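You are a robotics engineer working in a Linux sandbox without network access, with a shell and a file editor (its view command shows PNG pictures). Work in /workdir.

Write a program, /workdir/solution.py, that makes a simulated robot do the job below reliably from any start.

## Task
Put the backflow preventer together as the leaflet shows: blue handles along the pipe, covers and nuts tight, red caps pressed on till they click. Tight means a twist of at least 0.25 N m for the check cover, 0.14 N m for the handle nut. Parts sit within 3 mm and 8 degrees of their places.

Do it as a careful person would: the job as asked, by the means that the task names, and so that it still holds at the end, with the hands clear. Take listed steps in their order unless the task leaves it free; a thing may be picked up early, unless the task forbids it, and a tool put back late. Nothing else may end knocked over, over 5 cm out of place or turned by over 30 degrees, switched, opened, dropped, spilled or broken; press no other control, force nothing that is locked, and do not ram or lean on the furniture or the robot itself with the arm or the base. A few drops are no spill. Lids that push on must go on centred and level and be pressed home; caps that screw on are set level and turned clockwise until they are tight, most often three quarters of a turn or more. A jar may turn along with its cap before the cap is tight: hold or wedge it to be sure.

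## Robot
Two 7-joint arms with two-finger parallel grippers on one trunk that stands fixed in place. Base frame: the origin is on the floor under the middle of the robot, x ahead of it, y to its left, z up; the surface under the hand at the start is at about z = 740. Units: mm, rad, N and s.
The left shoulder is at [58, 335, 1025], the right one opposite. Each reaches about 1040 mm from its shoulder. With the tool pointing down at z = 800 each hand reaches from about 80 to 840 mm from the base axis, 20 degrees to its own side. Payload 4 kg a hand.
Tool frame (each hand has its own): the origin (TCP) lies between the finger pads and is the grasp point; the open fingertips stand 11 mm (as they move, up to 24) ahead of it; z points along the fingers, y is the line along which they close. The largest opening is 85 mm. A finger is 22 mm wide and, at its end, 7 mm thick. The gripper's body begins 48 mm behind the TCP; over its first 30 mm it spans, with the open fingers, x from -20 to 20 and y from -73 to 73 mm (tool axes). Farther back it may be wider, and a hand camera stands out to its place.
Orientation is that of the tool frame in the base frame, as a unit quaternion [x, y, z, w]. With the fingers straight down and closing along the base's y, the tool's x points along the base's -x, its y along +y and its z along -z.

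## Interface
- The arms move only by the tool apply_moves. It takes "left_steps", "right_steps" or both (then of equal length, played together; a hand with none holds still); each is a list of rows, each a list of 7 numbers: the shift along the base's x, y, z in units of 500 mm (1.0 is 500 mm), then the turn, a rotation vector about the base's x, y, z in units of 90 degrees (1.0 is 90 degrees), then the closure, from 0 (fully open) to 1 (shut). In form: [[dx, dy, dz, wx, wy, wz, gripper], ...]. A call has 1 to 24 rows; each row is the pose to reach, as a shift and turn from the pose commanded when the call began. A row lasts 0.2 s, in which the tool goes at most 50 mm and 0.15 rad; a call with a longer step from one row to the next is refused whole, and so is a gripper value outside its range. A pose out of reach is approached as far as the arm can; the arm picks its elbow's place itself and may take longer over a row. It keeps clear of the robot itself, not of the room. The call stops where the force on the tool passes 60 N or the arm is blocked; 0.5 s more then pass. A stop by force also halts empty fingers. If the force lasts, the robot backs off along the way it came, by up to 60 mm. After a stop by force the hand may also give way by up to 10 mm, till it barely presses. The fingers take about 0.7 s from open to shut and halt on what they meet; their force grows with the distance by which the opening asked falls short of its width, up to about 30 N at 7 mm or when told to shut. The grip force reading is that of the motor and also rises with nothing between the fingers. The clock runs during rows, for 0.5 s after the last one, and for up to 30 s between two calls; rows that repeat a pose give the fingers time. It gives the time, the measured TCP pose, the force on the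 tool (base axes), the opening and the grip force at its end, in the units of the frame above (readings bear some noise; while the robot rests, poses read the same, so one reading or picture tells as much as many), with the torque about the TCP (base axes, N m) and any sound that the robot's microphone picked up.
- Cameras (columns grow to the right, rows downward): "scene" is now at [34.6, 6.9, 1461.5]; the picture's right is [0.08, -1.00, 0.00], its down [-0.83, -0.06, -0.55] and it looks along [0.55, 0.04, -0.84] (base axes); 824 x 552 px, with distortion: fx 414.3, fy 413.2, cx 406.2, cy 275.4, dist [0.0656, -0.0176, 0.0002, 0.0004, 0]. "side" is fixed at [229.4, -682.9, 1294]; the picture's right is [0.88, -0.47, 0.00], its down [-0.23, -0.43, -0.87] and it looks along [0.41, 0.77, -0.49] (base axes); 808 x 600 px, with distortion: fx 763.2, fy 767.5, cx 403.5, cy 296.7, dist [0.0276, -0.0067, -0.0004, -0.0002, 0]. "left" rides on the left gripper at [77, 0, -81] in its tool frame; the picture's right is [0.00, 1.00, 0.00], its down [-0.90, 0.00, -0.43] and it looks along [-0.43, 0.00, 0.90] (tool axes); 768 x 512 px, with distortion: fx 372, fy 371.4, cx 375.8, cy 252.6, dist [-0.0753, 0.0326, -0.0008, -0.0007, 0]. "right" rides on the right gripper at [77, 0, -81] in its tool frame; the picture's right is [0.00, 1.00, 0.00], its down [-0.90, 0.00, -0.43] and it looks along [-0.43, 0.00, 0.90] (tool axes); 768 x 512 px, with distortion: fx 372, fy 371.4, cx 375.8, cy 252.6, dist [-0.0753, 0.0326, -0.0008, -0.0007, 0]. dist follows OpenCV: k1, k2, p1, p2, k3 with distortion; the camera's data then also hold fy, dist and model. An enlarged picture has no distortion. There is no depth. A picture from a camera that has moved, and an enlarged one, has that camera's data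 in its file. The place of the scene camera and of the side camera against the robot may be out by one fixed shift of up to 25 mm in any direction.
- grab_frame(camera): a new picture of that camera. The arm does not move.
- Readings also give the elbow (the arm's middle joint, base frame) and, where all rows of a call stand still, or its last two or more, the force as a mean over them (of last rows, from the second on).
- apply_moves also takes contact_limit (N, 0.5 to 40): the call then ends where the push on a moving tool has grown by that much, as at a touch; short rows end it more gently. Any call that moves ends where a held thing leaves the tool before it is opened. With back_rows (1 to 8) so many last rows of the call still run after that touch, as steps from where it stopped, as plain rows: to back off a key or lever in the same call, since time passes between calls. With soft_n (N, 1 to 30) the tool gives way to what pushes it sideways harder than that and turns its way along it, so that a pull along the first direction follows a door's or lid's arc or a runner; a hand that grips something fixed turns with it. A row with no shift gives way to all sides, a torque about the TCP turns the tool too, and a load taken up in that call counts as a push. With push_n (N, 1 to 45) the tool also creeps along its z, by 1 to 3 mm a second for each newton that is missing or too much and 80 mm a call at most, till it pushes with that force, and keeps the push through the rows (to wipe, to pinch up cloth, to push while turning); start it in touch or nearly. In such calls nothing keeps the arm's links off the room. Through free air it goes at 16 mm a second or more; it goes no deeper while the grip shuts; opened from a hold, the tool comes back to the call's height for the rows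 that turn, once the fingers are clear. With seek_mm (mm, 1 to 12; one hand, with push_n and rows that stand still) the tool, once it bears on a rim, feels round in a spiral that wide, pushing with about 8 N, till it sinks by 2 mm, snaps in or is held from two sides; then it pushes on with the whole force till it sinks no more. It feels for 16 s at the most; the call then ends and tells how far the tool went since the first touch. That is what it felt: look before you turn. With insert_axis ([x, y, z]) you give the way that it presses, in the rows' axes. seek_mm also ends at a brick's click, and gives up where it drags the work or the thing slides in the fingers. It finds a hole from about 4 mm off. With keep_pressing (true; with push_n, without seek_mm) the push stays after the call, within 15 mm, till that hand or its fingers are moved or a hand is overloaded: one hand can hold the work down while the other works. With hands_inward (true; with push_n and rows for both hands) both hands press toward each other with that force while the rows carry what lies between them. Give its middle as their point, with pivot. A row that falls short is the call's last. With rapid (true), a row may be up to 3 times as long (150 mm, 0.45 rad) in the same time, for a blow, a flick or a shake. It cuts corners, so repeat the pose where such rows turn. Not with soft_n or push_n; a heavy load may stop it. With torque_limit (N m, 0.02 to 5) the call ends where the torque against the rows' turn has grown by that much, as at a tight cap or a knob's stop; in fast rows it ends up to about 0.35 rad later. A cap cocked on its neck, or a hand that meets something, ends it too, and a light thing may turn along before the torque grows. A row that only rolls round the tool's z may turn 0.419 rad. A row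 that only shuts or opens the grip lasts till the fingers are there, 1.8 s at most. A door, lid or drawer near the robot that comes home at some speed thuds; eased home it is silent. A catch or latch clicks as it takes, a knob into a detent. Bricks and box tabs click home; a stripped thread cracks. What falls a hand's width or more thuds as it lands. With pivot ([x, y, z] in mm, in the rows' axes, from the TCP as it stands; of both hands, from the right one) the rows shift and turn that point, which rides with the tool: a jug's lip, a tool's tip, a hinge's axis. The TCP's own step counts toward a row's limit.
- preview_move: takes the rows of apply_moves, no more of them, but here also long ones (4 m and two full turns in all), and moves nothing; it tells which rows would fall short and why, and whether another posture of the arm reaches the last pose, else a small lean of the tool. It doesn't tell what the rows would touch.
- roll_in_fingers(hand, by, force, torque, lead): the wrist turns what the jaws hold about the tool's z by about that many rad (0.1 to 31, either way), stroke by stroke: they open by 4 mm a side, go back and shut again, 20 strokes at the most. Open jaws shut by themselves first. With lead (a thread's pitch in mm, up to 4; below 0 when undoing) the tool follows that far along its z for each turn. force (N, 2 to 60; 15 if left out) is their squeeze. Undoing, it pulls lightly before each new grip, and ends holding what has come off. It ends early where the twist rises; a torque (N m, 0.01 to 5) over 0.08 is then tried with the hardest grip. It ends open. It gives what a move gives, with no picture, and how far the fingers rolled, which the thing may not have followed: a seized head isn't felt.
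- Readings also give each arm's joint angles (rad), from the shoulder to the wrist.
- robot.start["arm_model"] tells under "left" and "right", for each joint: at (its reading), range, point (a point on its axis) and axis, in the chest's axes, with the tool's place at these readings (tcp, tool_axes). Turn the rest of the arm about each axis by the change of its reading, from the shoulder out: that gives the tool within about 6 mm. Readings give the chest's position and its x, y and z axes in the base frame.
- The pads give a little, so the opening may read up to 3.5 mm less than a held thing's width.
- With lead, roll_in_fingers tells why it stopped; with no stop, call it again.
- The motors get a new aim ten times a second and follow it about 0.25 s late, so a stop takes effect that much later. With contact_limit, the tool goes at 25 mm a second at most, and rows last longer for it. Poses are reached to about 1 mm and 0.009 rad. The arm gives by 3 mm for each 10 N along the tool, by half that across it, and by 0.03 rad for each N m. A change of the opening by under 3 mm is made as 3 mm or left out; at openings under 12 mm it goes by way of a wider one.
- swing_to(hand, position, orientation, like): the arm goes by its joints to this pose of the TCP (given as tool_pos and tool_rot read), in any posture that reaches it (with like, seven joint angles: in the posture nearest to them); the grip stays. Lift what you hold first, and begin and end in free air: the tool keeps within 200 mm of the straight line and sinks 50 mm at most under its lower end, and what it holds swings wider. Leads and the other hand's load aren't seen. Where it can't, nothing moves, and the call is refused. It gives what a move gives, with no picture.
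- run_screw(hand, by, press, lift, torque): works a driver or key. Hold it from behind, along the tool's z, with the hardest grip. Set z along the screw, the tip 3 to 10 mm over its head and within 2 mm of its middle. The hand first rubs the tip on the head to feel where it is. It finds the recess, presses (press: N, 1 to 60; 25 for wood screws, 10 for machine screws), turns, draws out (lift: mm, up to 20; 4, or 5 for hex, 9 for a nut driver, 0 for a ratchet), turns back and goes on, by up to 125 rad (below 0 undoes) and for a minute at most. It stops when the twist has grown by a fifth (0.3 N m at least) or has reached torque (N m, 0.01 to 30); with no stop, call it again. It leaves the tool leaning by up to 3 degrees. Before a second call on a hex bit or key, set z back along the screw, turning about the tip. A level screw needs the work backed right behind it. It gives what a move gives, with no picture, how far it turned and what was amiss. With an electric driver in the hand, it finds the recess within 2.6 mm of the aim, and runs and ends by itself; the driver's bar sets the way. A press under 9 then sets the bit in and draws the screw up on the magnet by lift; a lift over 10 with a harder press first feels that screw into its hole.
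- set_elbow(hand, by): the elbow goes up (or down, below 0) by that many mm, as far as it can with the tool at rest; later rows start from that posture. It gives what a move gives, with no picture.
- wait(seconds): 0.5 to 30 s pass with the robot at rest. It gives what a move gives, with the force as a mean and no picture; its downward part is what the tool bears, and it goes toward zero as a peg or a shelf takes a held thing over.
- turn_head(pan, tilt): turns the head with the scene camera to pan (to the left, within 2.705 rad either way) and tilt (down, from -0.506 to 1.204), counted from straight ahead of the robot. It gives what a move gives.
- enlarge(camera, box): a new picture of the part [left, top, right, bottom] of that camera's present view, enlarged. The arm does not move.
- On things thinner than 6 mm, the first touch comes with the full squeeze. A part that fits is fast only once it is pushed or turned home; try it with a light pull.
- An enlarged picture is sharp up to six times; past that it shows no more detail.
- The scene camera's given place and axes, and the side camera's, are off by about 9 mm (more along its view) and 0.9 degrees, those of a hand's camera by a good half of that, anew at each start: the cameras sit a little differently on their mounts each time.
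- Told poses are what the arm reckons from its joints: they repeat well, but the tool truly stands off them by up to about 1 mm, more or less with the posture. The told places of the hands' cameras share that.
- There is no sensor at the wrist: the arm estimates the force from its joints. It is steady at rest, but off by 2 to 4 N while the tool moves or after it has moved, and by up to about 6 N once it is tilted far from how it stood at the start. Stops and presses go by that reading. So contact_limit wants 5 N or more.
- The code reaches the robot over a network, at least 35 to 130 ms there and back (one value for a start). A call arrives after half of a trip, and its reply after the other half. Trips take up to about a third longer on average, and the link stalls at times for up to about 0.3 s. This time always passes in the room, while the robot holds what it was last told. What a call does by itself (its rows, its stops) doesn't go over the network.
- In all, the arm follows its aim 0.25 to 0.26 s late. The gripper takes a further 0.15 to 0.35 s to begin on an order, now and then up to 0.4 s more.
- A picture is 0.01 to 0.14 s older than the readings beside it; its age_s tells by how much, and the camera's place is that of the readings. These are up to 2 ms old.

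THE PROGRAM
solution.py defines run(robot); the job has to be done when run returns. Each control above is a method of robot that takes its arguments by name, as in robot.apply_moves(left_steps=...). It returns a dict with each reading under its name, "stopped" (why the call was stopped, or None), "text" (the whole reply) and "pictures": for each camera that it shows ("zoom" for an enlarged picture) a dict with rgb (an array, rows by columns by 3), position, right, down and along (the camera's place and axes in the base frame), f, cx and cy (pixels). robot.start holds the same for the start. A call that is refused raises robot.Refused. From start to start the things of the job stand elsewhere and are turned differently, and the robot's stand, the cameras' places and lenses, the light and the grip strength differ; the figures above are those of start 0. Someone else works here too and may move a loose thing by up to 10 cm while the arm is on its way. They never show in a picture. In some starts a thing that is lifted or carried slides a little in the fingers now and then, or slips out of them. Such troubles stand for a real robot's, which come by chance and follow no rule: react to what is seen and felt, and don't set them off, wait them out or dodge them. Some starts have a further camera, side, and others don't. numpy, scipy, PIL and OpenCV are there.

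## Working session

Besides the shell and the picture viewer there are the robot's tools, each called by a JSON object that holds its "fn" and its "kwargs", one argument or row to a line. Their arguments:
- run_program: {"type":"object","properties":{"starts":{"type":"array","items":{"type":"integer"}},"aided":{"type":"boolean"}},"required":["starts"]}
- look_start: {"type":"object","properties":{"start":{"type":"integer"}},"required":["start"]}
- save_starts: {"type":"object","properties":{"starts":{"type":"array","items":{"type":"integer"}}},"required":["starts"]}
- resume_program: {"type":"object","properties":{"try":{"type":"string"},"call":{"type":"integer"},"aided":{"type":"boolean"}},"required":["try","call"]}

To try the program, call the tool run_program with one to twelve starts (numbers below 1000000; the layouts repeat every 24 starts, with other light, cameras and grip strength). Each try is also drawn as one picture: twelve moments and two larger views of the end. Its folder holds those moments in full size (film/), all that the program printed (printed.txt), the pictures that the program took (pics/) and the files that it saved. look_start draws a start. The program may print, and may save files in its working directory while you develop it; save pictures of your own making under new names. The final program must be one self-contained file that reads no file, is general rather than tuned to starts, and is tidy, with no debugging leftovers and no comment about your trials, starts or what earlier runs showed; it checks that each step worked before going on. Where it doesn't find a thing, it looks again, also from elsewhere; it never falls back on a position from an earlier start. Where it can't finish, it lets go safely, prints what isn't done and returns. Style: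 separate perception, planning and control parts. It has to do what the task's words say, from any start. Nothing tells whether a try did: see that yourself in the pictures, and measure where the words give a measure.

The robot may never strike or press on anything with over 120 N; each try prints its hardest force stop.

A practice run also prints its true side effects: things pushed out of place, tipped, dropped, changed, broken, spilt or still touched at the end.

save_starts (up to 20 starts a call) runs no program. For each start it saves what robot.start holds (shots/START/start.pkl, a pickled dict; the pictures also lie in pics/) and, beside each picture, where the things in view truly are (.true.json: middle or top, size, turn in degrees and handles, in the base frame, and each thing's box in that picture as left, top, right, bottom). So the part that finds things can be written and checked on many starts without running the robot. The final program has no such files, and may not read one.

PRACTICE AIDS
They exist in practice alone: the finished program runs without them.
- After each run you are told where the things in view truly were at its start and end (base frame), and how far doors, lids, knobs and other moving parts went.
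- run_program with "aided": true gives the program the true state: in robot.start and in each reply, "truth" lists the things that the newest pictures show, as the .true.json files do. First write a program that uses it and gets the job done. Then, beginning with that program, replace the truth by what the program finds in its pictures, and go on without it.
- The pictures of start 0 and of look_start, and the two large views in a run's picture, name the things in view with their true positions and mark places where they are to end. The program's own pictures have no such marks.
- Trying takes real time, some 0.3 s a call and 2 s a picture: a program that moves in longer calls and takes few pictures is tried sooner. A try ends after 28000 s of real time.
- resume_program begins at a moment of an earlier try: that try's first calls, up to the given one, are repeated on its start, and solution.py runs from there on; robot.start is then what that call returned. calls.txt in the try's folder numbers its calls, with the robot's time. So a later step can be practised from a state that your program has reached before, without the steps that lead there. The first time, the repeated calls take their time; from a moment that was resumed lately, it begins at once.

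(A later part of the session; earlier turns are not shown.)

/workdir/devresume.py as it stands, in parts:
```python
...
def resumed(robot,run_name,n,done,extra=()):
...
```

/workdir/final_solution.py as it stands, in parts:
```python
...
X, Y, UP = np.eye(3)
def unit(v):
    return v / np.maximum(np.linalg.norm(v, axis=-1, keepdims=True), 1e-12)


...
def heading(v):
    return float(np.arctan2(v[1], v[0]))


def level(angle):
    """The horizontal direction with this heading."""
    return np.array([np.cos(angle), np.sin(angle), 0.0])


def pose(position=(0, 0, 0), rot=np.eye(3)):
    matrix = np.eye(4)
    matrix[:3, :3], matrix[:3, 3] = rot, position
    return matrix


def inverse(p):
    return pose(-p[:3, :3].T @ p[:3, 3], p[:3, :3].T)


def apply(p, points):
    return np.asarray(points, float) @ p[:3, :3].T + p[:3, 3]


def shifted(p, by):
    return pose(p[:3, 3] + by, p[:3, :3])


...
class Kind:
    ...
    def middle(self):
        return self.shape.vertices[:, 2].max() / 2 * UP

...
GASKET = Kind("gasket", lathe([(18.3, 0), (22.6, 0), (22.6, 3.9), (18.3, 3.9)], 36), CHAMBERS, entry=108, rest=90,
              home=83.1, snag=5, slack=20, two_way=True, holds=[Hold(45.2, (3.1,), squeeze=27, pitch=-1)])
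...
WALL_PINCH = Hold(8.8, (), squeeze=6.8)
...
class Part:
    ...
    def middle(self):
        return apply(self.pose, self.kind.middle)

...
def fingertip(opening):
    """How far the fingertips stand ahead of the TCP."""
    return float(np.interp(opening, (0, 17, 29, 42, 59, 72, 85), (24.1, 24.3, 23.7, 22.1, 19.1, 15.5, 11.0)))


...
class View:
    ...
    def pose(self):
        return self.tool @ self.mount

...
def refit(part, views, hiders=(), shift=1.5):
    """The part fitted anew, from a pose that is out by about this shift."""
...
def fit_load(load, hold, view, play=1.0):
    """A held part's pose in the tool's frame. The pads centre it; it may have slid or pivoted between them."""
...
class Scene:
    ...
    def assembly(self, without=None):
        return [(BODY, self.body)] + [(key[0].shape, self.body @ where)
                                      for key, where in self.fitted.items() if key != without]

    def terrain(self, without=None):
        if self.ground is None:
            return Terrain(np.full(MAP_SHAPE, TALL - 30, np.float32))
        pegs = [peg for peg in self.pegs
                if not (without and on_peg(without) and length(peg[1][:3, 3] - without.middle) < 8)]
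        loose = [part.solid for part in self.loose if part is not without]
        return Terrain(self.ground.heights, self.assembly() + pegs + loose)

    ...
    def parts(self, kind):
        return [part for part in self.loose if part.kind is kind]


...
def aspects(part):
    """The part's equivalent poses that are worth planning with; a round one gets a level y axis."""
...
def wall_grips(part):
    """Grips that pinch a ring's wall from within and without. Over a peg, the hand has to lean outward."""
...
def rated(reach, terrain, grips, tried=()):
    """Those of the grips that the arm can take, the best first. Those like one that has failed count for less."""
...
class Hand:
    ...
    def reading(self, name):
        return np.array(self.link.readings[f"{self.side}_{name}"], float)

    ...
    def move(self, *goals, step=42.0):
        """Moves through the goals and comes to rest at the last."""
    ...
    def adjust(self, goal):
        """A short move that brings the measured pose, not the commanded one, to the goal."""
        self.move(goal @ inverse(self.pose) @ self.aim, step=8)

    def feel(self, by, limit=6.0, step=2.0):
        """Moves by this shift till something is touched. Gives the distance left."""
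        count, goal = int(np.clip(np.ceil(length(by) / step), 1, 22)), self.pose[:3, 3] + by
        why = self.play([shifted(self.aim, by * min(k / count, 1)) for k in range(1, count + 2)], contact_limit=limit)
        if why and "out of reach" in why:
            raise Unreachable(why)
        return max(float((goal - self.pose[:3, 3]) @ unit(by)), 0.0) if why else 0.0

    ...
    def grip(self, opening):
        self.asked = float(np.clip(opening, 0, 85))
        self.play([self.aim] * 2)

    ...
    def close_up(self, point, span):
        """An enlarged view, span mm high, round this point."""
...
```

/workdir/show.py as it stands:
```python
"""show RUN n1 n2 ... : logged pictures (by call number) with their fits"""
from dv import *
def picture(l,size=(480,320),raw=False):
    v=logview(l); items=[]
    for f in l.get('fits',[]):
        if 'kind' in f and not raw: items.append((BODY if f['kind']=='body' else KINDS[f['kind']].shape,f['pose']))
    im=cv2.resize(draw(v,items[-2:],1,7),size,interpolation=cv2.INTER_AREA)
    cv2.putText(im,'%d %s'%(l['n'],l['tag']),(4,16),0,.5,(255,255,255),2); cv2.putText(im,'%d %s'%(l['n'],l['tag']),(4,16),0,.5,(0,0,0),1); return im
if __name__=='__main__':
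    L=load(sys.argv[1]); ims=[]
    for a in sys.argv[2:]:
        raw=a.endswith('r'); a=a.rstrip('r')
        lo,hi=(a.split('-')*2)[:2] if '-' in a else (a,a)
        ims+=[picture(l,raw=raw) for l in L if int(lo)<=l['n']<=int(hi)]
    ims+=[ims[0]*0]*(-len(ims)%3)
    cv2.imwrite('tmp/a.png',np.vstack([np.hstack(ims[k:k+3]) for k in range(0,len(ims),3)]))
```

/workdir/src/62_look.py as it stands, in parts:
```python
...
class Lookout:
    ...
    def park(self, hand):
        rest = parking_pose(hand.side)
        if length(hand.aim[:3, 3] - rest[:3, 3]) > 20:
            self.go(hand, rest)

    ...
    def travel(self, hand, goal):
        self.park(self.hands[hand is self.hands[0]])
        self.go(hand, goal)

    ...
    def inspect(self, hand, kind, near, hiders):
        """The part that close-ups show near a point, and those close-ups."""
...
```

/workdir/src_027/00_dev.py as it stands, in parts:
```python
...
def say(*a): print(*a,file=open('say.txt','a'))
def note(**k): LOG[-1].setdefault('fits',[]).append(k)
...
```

```bash
cd /workdir && cat > t_slide.py <<'E'
import re,glob,sys,numpy as np
for f in sorted(glob.glob('runs/02[346]_*/say.txt')+glob.glob('runs/03[1-9]_*/say.txt')):
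    t=open(f,errors='ignore').read(); out=[]; n=0
    for b in t.split('===== ')[1:]:
        k=b.split()[0]; h=b.split()[1][0]
        if '\nload' not in b and 'left the tool' not in b and 'not in the hand' not in b: continue
        n+=1; ev=''
        for m in re.finditer(r'^load \w+ (.*)$',b,re.M):
            v=re.findall(r'shift \[(.*?)\] turn \[(.*?)\] match ([\d.]+)',m.group(1))[-1]
            s=np.array(v[0].split(),float); r=np.array(v[1].split(),float)
            if np.linalg.norm(s)>2.2 and k!='spring' and float(v[2])>.3: ev='slid[%.0f,%.0f,%.0f;%.0f]'%(*s,np.abs(r).max()); break
        if re.search('SETBACK.*(left the tool|not in the hand|slipped)',b): ev+='DROP'
        if 'swung' in b: ev+='SWUNG'
        if ev: out.append(k+'/'+h+':'+ev)
    print(f[5:-8],n,*out)
E
python3 t_slide.py; awk '/gasket is not seen at its place/{f=1} f' runs/031_start73/say.txt | grep -v "^  \.\|^body\|^correct\|^slide\|^survey" | sed -E 's/^stock.*(gasket[^;]*;).*/stock \1/' | cut -c1-140 | head -30
```

```text
023_start25 22 gasket/l:slid[-1,1,2;1] nut/l:DROP nut/l:DROP
023_start26 17 cover/r:slid[0,-0,6;1]
023_start29 18
024_start28 9 nut/r:DROP
024_start31 9 handle/l:slid[-2,0,3;0]
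024_start33 17
024_start39 20
024_start42 16 gasket/l:DROP
024_start46 19 gasket/r:slid[-5,-2,-2;6]
026_start48 18
026_start52 25 gasket/l:DROP cover/l:slid[2,0,1;3] handle/l:slid[-1,0,3;2] handle/l:slid[-2,-0,4;1]
026_start55 19 handle/l:slid[-2,0,2;1]
026_start56 17
026_start62 23 poppet/l:slid[3,-1,-0;1] gasket/l:DROP cover/l:slid[-3,1,-1;5] cover/l:slid[-3,0,-0;5] cover/l:slid[-4,0,-1;7]
026_start64 19 poppet/l:DROP poppet/l:slid[2,-1,-2;2] cover/l:slid[-0,0,6;1]
026_start66 17 gasket/l:DROP cover/l:slid[0,-0,5;0]
026_start67 17
031_start70 18 gasket/r:DROP gasket/r:slid[0,2,-1;4] cover/r:DROP
031_start73 19 seat/r:slid[1,0,5;2] gasket/r:DROP gasket/r:DROP
031_start76 23 handle/l:slid[-1,0,2;1] handle/l:slid[-2,-0,3;2] handle/l:slid[-2,-0,3;2] handle/l:slid[-2,-0,4;1]
031_start79 33 cover/l:DROP
031_start83 19 gasket/r:DROP gasket/r:slid[0,-3,-3;6]
031_start86 23 cap/r:DROP cover/r:slid[-0,0,6;0]
031_start88 19 spring/l:DROP
031_start90 18 gasket/r:SWUNG
SETBACK gasket Missing the gasket is not seen at its place
stock cover[621. 363. 769.] t0 r0.70; cover[ 615. -275.  769.] t0 r0.70; handle[623. 437. 756.] t0 r0.88; handle[ 729. -177.  755.] t0 r0.83
inspect gasket [507.13  73.48 823.92] moved [ 0.53 -0.8  -4.09] foot 822.0 tilt 0.0 match 0.00 out 0.00
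inspect gasket [506.78  73.98 823.67] moved [ 0.18 -0.3  -4.34] foot 821.7 tilt 0.0 match 0.00 out 0.00
  at place gasket [ 0.23 -0.2  -1.31] tilt 0.2 yaw -1 match 0.00 no
  at place gasket [ 0.28 -0.22 -1.34] tilt 0.0 yaw 20 match 0.00 no
SETBACK gasket Missing no gasket was found
stock cover[ 615. -275.  769.] t0 r0.72; cover[622. 362. 767.] t0 r0.63; handle[622. 437. 756.] t0 r0.81; handle[ 730. -177.  754.] t0 r0.70
SETBACK gasket Missing no gasket was found
SETBACK gasket Missing stopped in row 13 (right hand): the held thing left the tool; the commanded pose is now the measured one
stock gasket[445. -82. 740.] t0 r0.56;
===== gasket right (-42, 0) [445. -82. 740.] 966.6 real 1366
inspect gasket [445.08 -82.78 741.96] moved [ 0.55 -0.5   1.59] foot 740.0 tilt 0.0 match 0.68 out 0.71
plan (3.141592653589793,) w 8.8 cost -20.0 lean 0 -> (-42, 0) cost 21.7 drop 18.1 lean 0
last look match 0.66 all 0.68 [ 0.21 -0.03  0.01]
load gasket shift [ 0.71 -1.14 -0.21] turn [ 0.4 -1.5  0.8] match 0.61
load gasket shift [ 0.8  -1.11 -0.39] turn [ 0.4 -1.2  0.3] match 0.63
lowered short 0.18 [0.74 0.38]
  at place gasket [-0.5   0.63 -2.29] tilt 2.3 yaw -0 match 0.29 no
inspect gasket [508.55  72.49 832.15] moved [ 1.62 -1.48  4.41] foot 823.8 tilt 16.8 match 0.65 out 0.60
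inspect gasket [508.51  72.24 832.1 ] moved [ 1.58 -1.72  4.36] foot 823.7 tilt 16.8 match 0.63 out 0.68
  at place gasket [-0.35  0.31 -3.96] tilt 1.4 yaw -1 match 0.48 no
  at place gasket [ 1.55 -0.89  7.45] tilt 16.8 yaw 24 match 0.63 no
pressed gasket left -1.32
pressed gasket left -1.37
  at place gasket [ 0.16 -0.1   0.77] tilt 0.6 yaw 1 match 0.73 HOME
inspect gasket [507.27  73.81 826.13] moved [ 0.11 -0.08 -1.61] foot 824.2 tilt 0.0 match 0.73 out 0.48
  at place gasket [ 0.2  -0.14  1.54] tilt 0.3 yaw 0 match 0.70 HOME
  at place gasket [ 0.13 -0.04  1.39] tilt 0.0 yaw 18 match 0.73 HOME
===== cover right (-42, 0) [ 615. -275.  769.] 1078.2 real 1499
```

```bash
cd /workdir && cat > t_pinch.py <<'E'
import re,glob,sys,numpy as np
rows=[]
for f in sorted(glob.glob('runs/02[346]_*/say.txt')+glob.glob('runs/03[1-9]_*/say.txt')):
    t=open(f,errors='ignore').read()
    for b in t.split('===== ')[1:]:
        if not b.startswith('gasket') or not re.search(r'plan .* w 8.8 .* lean 36 ->',b): continue
        ls=b.split('\n'); i=[k for k,l in enumerate(ls) if l.startswith('plan')][0]
        c=np.array(re.search(r'\[(.*?)\]',ls[i-1]).group(1).split(),float)
        k=[k for k,l in enumerate(ls) if 'contact=5 ' in l][0]
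        def g(l):
            m=re.search(r' \[([-\d., ]+)\] F\[([-\d., ]+)\] T\S+ o([\d.]+)/([\d.]+) q\[(.*?)\]',l); return np.array(eval(m.group(1))),np.array(eval(m.group(2))),float(m.group(3)),float(m.group(4)),eval(m.group(5))
        a,b2,d=g(ls[k]),g(ls[k+1]),g(ls[k+2])
        out=b2[0][:2]-c[:2]; u=out/np.linalg.norm(out)
        bad='DROP' if re.search('SETBACK.*(left the tool|not in the hand|slipped)',b) else 'SWUNG' if 'swung' in b or d[2]<6.5 else ''
        ld=re.search(r'load gasket shift \[(.*?)\] turn \[(.*?)\] match ([\d.]+)',b)
        rows.append('%s %s dir %4.0f q7 %4.1f z %.1f %.1f r %.1f %.1f %.1f Fz %4.1f %4.1f Fr %4.1f o %.1f/%2.0f -> %.1f %s %s'%(f[5:-8].replace('start',''),b.split()[1][0],np.degrees(np.arctan2(u[1],u[0])),a[4][2],a[0][2],b2[0][2],(a[0][:2]-c[:2])@u,out@u,(d[0][:2]-c[:2])@u,a[1][2],b2[1][2],b2[1][:2]@u,b2[2],b2[3],d[2],'T' if 'TOUCH' in ls[k] else '-',bad))
print('\n'.join(sorted(rows,key=lambda r:(r.split()[1],float(r.split()[3])))))
E
python3 t_pinch.py; rm -f tmp/a.png; python3 show.py 031_start73 438r 444-447r 454-456r
```

```text
031_70 l dir -151 q7 -0.7 z 776.4 778.8 r 32.0 30.8 31.7 Fz  1.5  4.9 Fr -0.4 o 7.5/33 -> 7.5 T 
026_64 l dir -150 q7 -0.2 z 776.3 778.6 r 31.1 30.0 31.5 Fz  3.6  5.8 Fr -0.3 o 8.0/23 -> 7.7 - 
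024_39 l dir -148 q7 -0.5 z 776.6 778.6 r 31.8 29.8 31.6 Fz  4.7  7.5 Fr -1.8 o 7.6/19 -> 7.6 - 
031_88 l dir -135 q7  0.1 z 776.0 778.5 r 31.7 30.3 31.5 Fz  6.4  8.1 Fr  0.0 o 8.1/32 -> 8.1 - 
024_33 l dir -134 q7 -0.4 z 775.9 778.3 r 31.4 30.2 31.6 Fz  3.5  7.9 Fr -0.3 o 7.6/22 -> 7.6 - 
031_79 l dir -134 q7 -0.8 z 775.9 778.2 r 31.9 30.7 31.3 Fz  4.0  6.0 Fr -2.5 o 8.1/39 -> 8.1 T 
031_83 l dir -134 q7 -0.4 z 776.5 778.9 r 31.1 30.6 30.9 Fz  1.1  4.3 Fr  1.8 o 8.1/34 -> 8.1 T 
026_55 l dir -132 q7 -0.8 z 776.2 778.9 r 32.1 30.7 31.4 Fz  4.1  5.9 Fr -1.6 o 8.1/25 -> 8.1 - 
026_56 l dir -131 q7 -0.3 z 776.0 778.4 r 31.6 30.8 31.7 Fz  5.3  7.1 Fr -1.3 o 8.0/19 -> 8.0 - 
026_48 l dir -121 q7 -0.3 z 776.2 778.5 r 32.6 30.4 31.8 Fz  2.6  7.8 Fr  0.8 o 7.6/22 -> 7.6 - 
026_66 l dir -119 q7 -0.3 z 776.9 779.1 r 32.3 31.3 32.5 Fz  2.9  5.5 Fr -2.9 o 7.6/29 -> 7.6 T DROP
031_73 l dir -119 q7 -0.4 z 775.4 777.7 r 31.5 29.7 31.8 Fz  3.4  7.1 Fr -3.6 o 7.9/22 -> 7.9 - 
031_76 l dir -119 q7 -0.1 z 776.1 778.0 r 32.4 30.4 32.0 Fz  0.7  3.5 Fr -1.0 o 8.0/13 -> 7.7 T 
023_26 l dir -101 q7  0.5 z 776.1 778.4 r 31.8 30.1 31.9 Fz  5.1  7.6 Fr  1.4 o 7.6/25 -> 7.6 - 
026_67 l dir  -85 q7 -0.6 z 776.5 778.7 r 32.3 30.7 31.5 Fz  2.8  4.6 Fr -0.9 o 7.7/31 -> 7.7 - 
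024_42 l dir   90 q7  0.1 z 776.6 778.7 r 31.8 30.0 31.5 Fz  4.0  6.2 Fr -2.9 o 7.9/18 -> 1.9 - DROP
026_56 l dir  103 q7  0.7 z 775.8 778.1 r 31.0 30.0 30.8 Fz  6.0  7.6 Fr -0.3 o 7.7/20 -> 7.7 - 
031_90 l dir  116 q7 -0.0 z 775.9 778.0 r 32.1 30.6 32.1 Fz  6.2  8.4 Fr -0.4 o 8.0/34 -> 8.0 - 
024_46 l dir  132 q7 -1.0 z 776.8 779.2 r 31.5 30.2 32.4 Fz  2.9  7.1 Fr -2.1 o 8.0/36 -> 8.0 - 
023_29 l dir  133 q7 -0.2 z 776.1 778.2 r 31.6 31.1 31.7 Fz -0.1  5.7 Fr  1.2 o 8.1/33 -> 8.1 T 
031_86 l dir  133 q7  0.9 z 776.2 778.4 r 31.9 30.7 31.6 Fz  6.9  9.9 Fr  1.5 o 7.7/31 -> 7.7 - 
023_25 l dir  135 q7 -0.2 z 776.6 778.8 r 32.1 30.5 32.0 Fz  2.7  5.6 Fr -1.2 o 8.0/17 -> 5.5 - SWUNG
024_39 r dir -136 q7  0.0 z 776.9 779.4 r 31.3 30.6 31.0 Fz  4.0  6.8 Fr  0.1 o 7.9/31 -> 7.9 - 
026_55 r dir -136 q7  0.1 z 776.5 778.8 r 31.6 30.9 31.5 Fz  1.7  3.7 Fr -0.5 o 8.1/18 -> 8.1 T 
024_33 r dir -135 q7 -0.1 z 776.2 778.6 r 32.2 30.7 31.5 Fz  3.4  8.3 Fr  0.6 o 7.9/37 -> 7.9 - 
026_64 r dir -135 q7 -0.0 z 775.7 778.2 r 30.9 29.7 31.4 Fz  3.6  5.6 Fr  1.3 o 8.0/20 -> 8.0 - 
026_62 r dir -134 q7 -1.5 z 776.3 778.3 r 31.7 30.3 31.7 Fz  5.9  9.6 Fr -0.5 o 7.9/25 -> 7.9 - 
031_83 r dir -134 q7 -0.1 z 776.9 779.1 r 31.5 30.6 31.5 Fz  5.6  8.0 Fr -1.9 o 8.1/33 -> 2.0 - DROP
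024_46 r dir -133 q7 -0.9 z 775.8 778.2 r 31.7 29.8 31.3 Fz  4.7  6.2 Fr -0.8 o 7.6/35 -> 7.6 - 
023_26 r dir -119 q7 -0.3 z 776.1 778.4 r 31.8 30.5 31.8 Fz  3.3  5.5 Fr  0.9 o 7.6/24 -> 7.6 - 
031_76 r dir  -57 q7  0.6 z 775.2 777.4 r 32.0 29.9 31.5 Fz  5.6  6.7 Fr -2.0 o 7.7/21 -> 7.7 - 
026_48 r dir  104 q7 -0.5 z 776.5 778.9 r 31.6 30.5 31.8 Fz  2.7  5.1 Fr  0.4 o 7.6/23 -> 7.6 - 
031_79 r dir  119 q7 -0.9 z 776.0 778.2 r 32.1 30.7 31.7 Fz  4.8  9.3 Fr -0.2 o 7.8/40 -> 7.8 - 
031_90 r dir  129 q7 -0.7 z 776.3 779.0 r 31.8 31.2 31.6 Fz  3.6  7.9 Fr -1.4 o 7.7/30 -> 4.5 T SWUNG
031_73 r dir  132 q7 -0.8 z 776.7 779.3 r 32.0 30.7 31.6 Fz  4.6  7.0 Fr  0.9 o 7.9/37 -> 7.9 - DROP
031_70 r dir  135 q7 -0.7 z 776.9 779.1 r 31.9 30.7 31.2 Fz  5.8  5.5 Fr -1.0 o 8.1/32 -> 1.5 T DROP
026_66 r dir  136 q7 -0.7 z 776.9 778.9 r 32.2 30.9 32.4 Fz  2.4  6.5 Fr -0.5 o 8.1/27 -> 8.1 T 
031_86 r dir  136 q7 -0.7 z 775.7 778.1 r 32.0 30.8 31.1 Fz  4.4  6.8 Fr  0.8 o 7.9/10 -> 7.9 - 
031_88 r dir  136 q7 -0.5 z 776.2 778.5 r 32.1 30.5 31.9 Fz  2.8  6.0 Fr -3.1 o 8.1/35 -> 8.1 - 
026_52 r dir  146 q7 -0.8 z 776.1 778.7 r 32.0 30.6 32.1 Fz  2.5  6.6 Fr -0.2 o 7.1/25 -> 7.1 - 
023_25 r dir  148 q7 -0.8 z 775.7 778.0 r 31.8 31.0 31.7 Fz  3.9  6.3 Fr  2.9 o 7.5/27 -> 7.5 - 
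026_67 r dir  148 q7 -0.8 z 775.8 778.4 r 31.9 30.8 32.1 Fz  1.8  5.2 Fr  0.3 o 7.7/32 -> 7.7 - 
023_29 r dir  149 q7 -0.8 z 776.6 779.0 r 31.3 30.9 31.4 Fz  0.4  2.1 Fr  0.9 o 7.5/36 -> 7.5 T 
```

View /workdir/tmp/a.png

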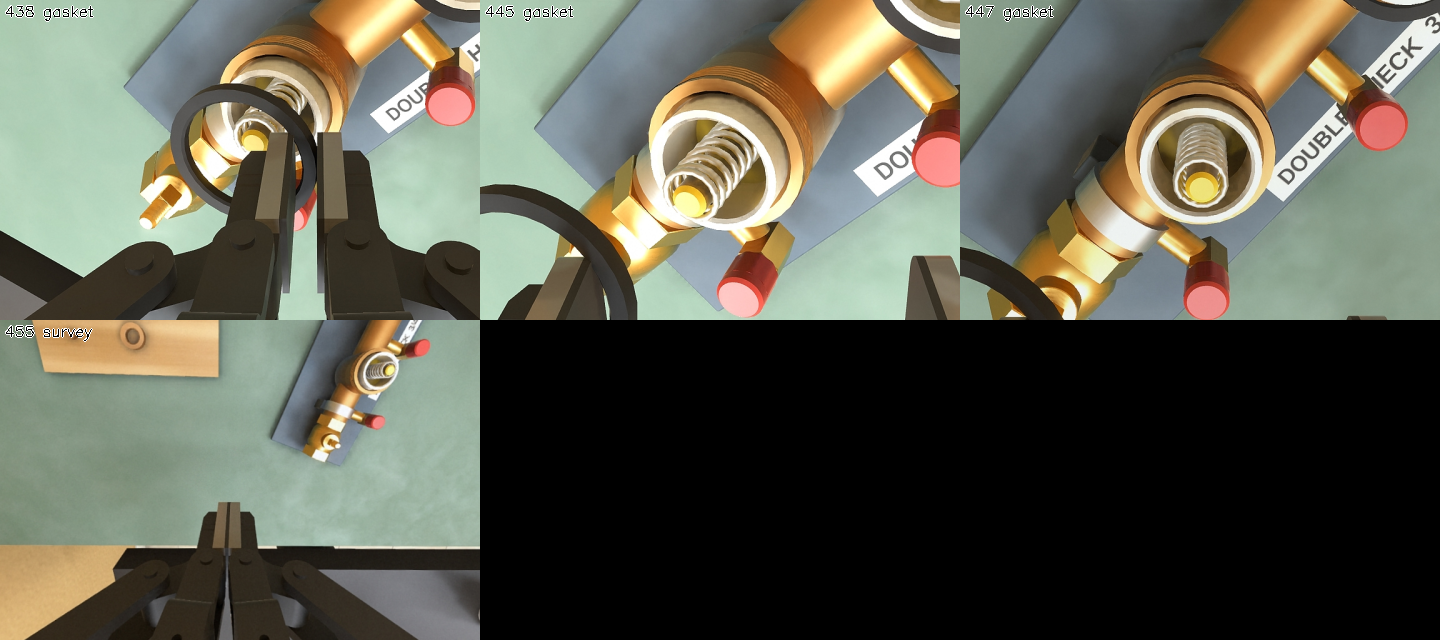

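```bash
cd /workdir && grep -n "^stock" -B2 -A2 runs/031_start70/say.txt | cut -c1-100 | head -8; cat > tr1.py <<'E'
N0=int('@N@')
def trial(robot):
    job=resumed(robot,'031_start70',N0,[]); sc=job.scene; rng=np.random.default_rng(1)
    for seen in sorted(sc.parts(GASKET),key=lambda p:p.middle[1]):
        hand=job.hands[int(seen.middle[1]<0)]; hand.asked=40.
        part,views=job.inspect(hand,GASKET,seen.middle,sc.assembly()); sc.loose.remove(seen)
        grips=[g for g in rated(hand.reach,sc.terrain(),wall_grips(next(aspects(part))))][:6]
        for k,(s,sq) in enumerate([(3,6.8),(2,6.8),(4,6.8),(3,3.3),(1,6.8),(3,6.8),(2,3.3),(4,3.3),(0,6.8),(3,3.3),(0,3.3),(-1,6.8)]):
            g=grips[k%len(grips)]; out=level(heading(g.pose[:3,3]-part.middle)); tool=shifted(g.pose,-s*out)
            hand.asked=17.; job.travel(hand,shifted(tool@pose(-18*UP),3*UP))
            hand.adjust(shifted(tool@pose(-18*UP),3*UP)); hand.feel(tool[:3,3]+3*UP-hand.pose[:3,3],step=4); hand.feel(-6.5*UP,5,0.7)
            z0=hand.pose[2,3]; hand.grip(8.8-sq); shut=hand.pose; o=hand.opening,float(hand.reading('finger_force')),hand.reading('wrist_force')[2]
            hand.feel(25*UP,15,3); up=hand.aim
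            load=Part(GASKET,inverse(shut)@g.part.pose); view=hand.close_up(apply(hand.pose,load.middle),90)
            f=max((fit_load(Part(GASKET,inverse(shut)@shifted(g.part.pose,d*UP-d*.5*out)),WALL_PINCH,view) for d in (0,1.5,3)),key=lambda f:f.match)
            note(what='load',kind='gasket',pose=hand.pose@f.pose)
            w=hand.pose@f.pose; edge=apply(w,14.6*unit((w[:3,:3].T@out)*(1,1,0))+3.9*UP)
            eng=fingertip(8.8)-apply(inverse(hand.pose),edge)[2]
            try: hand.move(shifted(up,60*UP+60*Y),up)
            except Setback as e: say('lost',e)
            say('CYCLE',hand.side,'s',s,'sq',sq,'z %.1f %.1f'%(z0,shut[2,3]),'o %.1f/%.0f Fz %.1f'%o,'-> %.1f'%hand.opening,'eng %.1f'%eng,'tilt %.1f match %.2f'%(np.degrees(Part(GASKET,w).tilt),f.match))
            if hand.opening<6.8: break
            goal=shifted(hand.pose,(part.middle-(hand.pose@f.pose@pose(GASKET.middle))[:3,3])*(1,1,0))
            hand.adjust(goal); hand.feel((shut[2,3]-hand.pose[2,3])*UP,5,3); hand.grip(17); hand.move(hand.aim@pose(-25*UP),step=8)
            view=hand.close_up(part.middle,85); back=refit(g.part,[view],shift=.7); say('  back',back.middle-part.middle,'%.2f'%back.match)
            if back.match<.35: break
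        hand.grip(17); job.park(hand)
E
```

```text
62-  .106 167.4  right_s=6 [409.7, -239.6, 1009.8] F[-1.4, -2.1, 1.5] T-0.08 o0.0/30.3 q[-0.6, 1.1, 
63-survey body [568.7   25.45 739.98] 32.36358259554817 0.7014044805890097
64:stock cover[ 660. -313.  766.] t0 r0.70; cover[665. 306. 768.] t0 r0.59; handle[712. 445. 750.] t
65-===== cap right (-86, -40) [ 713. -258.  754.] 167.4 real 246
66-  .108 191.8  right_s=12 [699.9, -258.5, 851.0] F[-0.3, -2.1, 1.7] T-0.1 o39.9/0.1 q[-0.4, 1.3, -
--
355-  .375 654.9  right_s=7 [440.2, -369.7, 1010.7] F[-0.2, -2.2, 3.1] T-0.02 o0.0/27.1 q[-0.6, 1.1,
356-survey body [568.36  24.92 740.02] 32.35940646243056 0.6943193318973659
```

```bash
cd /workdir && wc -l src/*.py && cat tr1.py && cat devresume.py && cat mk.sh && ls runs | tail -20
```

```text
    24 src/00_dev.py
   200 src/10_geometry.py
   155 src/20_parts.py
   235 src/30_vision.py
   315 src/32_find.py
   140 src/34_measure.py
    97 src/40_arm.py
   350 src/42_plan.py
   166 src/60_hand.py
   159 src/62_look.py
   242 src/64_handle.py
   162 src/66_job.py
  2245 total
N0=int('@N@')
def trial(robot):
    job=resumed(robot,'031_start70',N0,[]); sc=job.scene; rng=np.random.default_rng(1)
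    for seen in sorted(sc.parts(GASKET),key=lambda p:p.middle[1]):
        hand=job.hands[int(seen.middle[1]<0)]; hand.asked=40.
        part,views=job.inspect(hand,GASKET,seen.middle,sc.assembly()); sc.loose.remove(seen)
        grips=[g for g in rated(hand.reach,sc.terrain(),wall_grips(next(aspects(part))))][:6]
        for k,(s,sq) in enumerate([(3,6.8),(2,6.8),(4,6.8),(3,3.3),(1,6.8),(3,6.8),(2,3.3),(4,3.3),(0,6.8),(3,3.3),(0,3.3),(-1,6.8)]):
            g=grips[k%len(grips)]; out=level(heading(g.pose[:3,3]-part.middle)); tool=shifted(g.pose,-s*out)
            hand.asked=17.; job.travel(hand,shifted(tool@pose(-18*UP),3*UP))
            hand.adjust(shifted(tool@pose(-18*UP),3*UP)); hand.feel(tool[:3,3]+3*UP-hand.pose[:3,3],step=4); hand.feel(-6.5*UP,5,0.7)
            z0=hand.pose[2,3]; hand.grip(8.8-sq); shut=hand.pose; o=hand.opening,float(hand.reading('finger_force')),hand.reading('wrist_force')[2]
            hand.feel(25*UP,15,3); up=hand.aim
            load=Part(GASKET,inverse(shut)@g.part.pose); view=hand.close_up(apply(hand.pose,load.middle),90)
            f=max((fit_load(Part(GASKET,inverse(shut)@shifted(g.part.pose,d*UP-d*.5*out)),WALL_PINCH,view) for d in (0,1.5,3)),key=lambda f:f.match)
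            note(what='load',kind='gasket',pose=hand.pose@f.pose)
            w=hand.pose@f.pose; edge=apply(w,14.6*unit((w[:3,:3].T@out)*(1,1,0))+3.9*UP)
            eng=fingertip(8.8)-apply(inverse(hand.pose),edge)[2]
            try: hand.move(shifted(up,60*UP+60*Y),up)
            except Setback as e: say('lost',e)
            say('CYCLE',hand.side,'s',s,'sq',sq,'z %.1f %.1f'%(z0,shut[2,3]),'o %.1f/%.0f Fz %.1f'%o,'-> %.1f'%hand.opening,'eng %.1f'%eng,'tilt %.1f match %.2f'%(np.degrees(Part(GASKET,w).tilt),f.match))
            if hand.opening<6.8: break
            goal=shifted(hand.pose,(part.middle-(hand.pose@f.pose@pose(GASKET.middle))[:3,3])*(1,1,0))
            hand.adjust(goal); hand.feel((shut[2,3]-hand.pose[2,3])*UP,5,3); hand.grip(17); hand.move(hand.aim@pose(-25*UP),step=8)
            view=hand.close_up(part.middle,85); back=refit(g.part,[view],shift=.7); say('  back',back.middle-part.middle,'%.2f'%back.match)
            if back.match<.35: break
        hand.grip(17); job.park(hand)
class Proxy:
    def __init__(s,robot,start): s._r=robot; s.start=start
    def __getattr__(s,k): return getattr(s._r,k)
def resumed(robot,run_name,n,done,extra=()):
    s0=pickle.load(open('/workdir/shots/0/start.pkl','rb')); L=[l for l in pickle.load(open(f'/workdir/runs/{run_name}/log.pkl','rb')) if l['n']<=n]
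    start={**s0,**{k:v for k,v in robot.start.items() if k!='pictures'}}; start['pictures']={}
    for h in ('left','right'):
        pic=dict([l for l in L if l['cam']==h and l['box'] is None][0]['pic']); pic['rgb']=np.ascontiguousarray(cv2.imdecode(pic['rgb'],1)[...,::-1]); start['pictures'][h]=pic
    job=Job(Proxy(robot,start)); K={k.name:k for k in LEAFLET}; sc=job.scene
    for hand in job.hands:
        l=[l for l in L if l['cam']==hand.side][-1]; hand.mount,hand.tint=l['mount'],l['tint']; hand.posture=np.array(s0[hand.side+'_joint angles'])
    F=[f for l in L for f in l.get('fits',[])]; f=[f for f in F if 'ground' in f][-1]
    sc.body=f['body']; sc.ground=Ground(np.float32(f['ground'][0]),None,f['ground'][1]); sc.loose=[Part(K[k],p) for k,p in f['loose'] if k not in done]
    for k,pl in [(K[k],pl) for k in done for pl in K[k].places]+[(K[k],pl) for k,pl in extra]: sc.fitted[k,pl]=pose((*pl,k.home))
    sc.pegs=[(rod(K[f["kind"]].radius-3,-12,1),pose(Part(K[f['kind']],f['pose']).middle)) for f in F if f.get('what')=='last' and on_peg(Part(K[f['kind']],f['pose']))]
    return job
def run(robot):
    try: trial(robot)
    except Exception: import traceback; say(traceback.format_exc()); print("EXC")
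    finally: save()
#!/bin/bash
cat src/[0-9]*.py "$@" > solution.py; python3 -m py_compile solution.py
026_start48
026_start52
026_start55
026_start56
026_start62
026_start64
026_start66
026_start67
027_start66
028_start66
029_start66
030_start66
031_start70
031_start73
031_start76
031_start79
031_start83
031_start86
031_start88
031_start90
```

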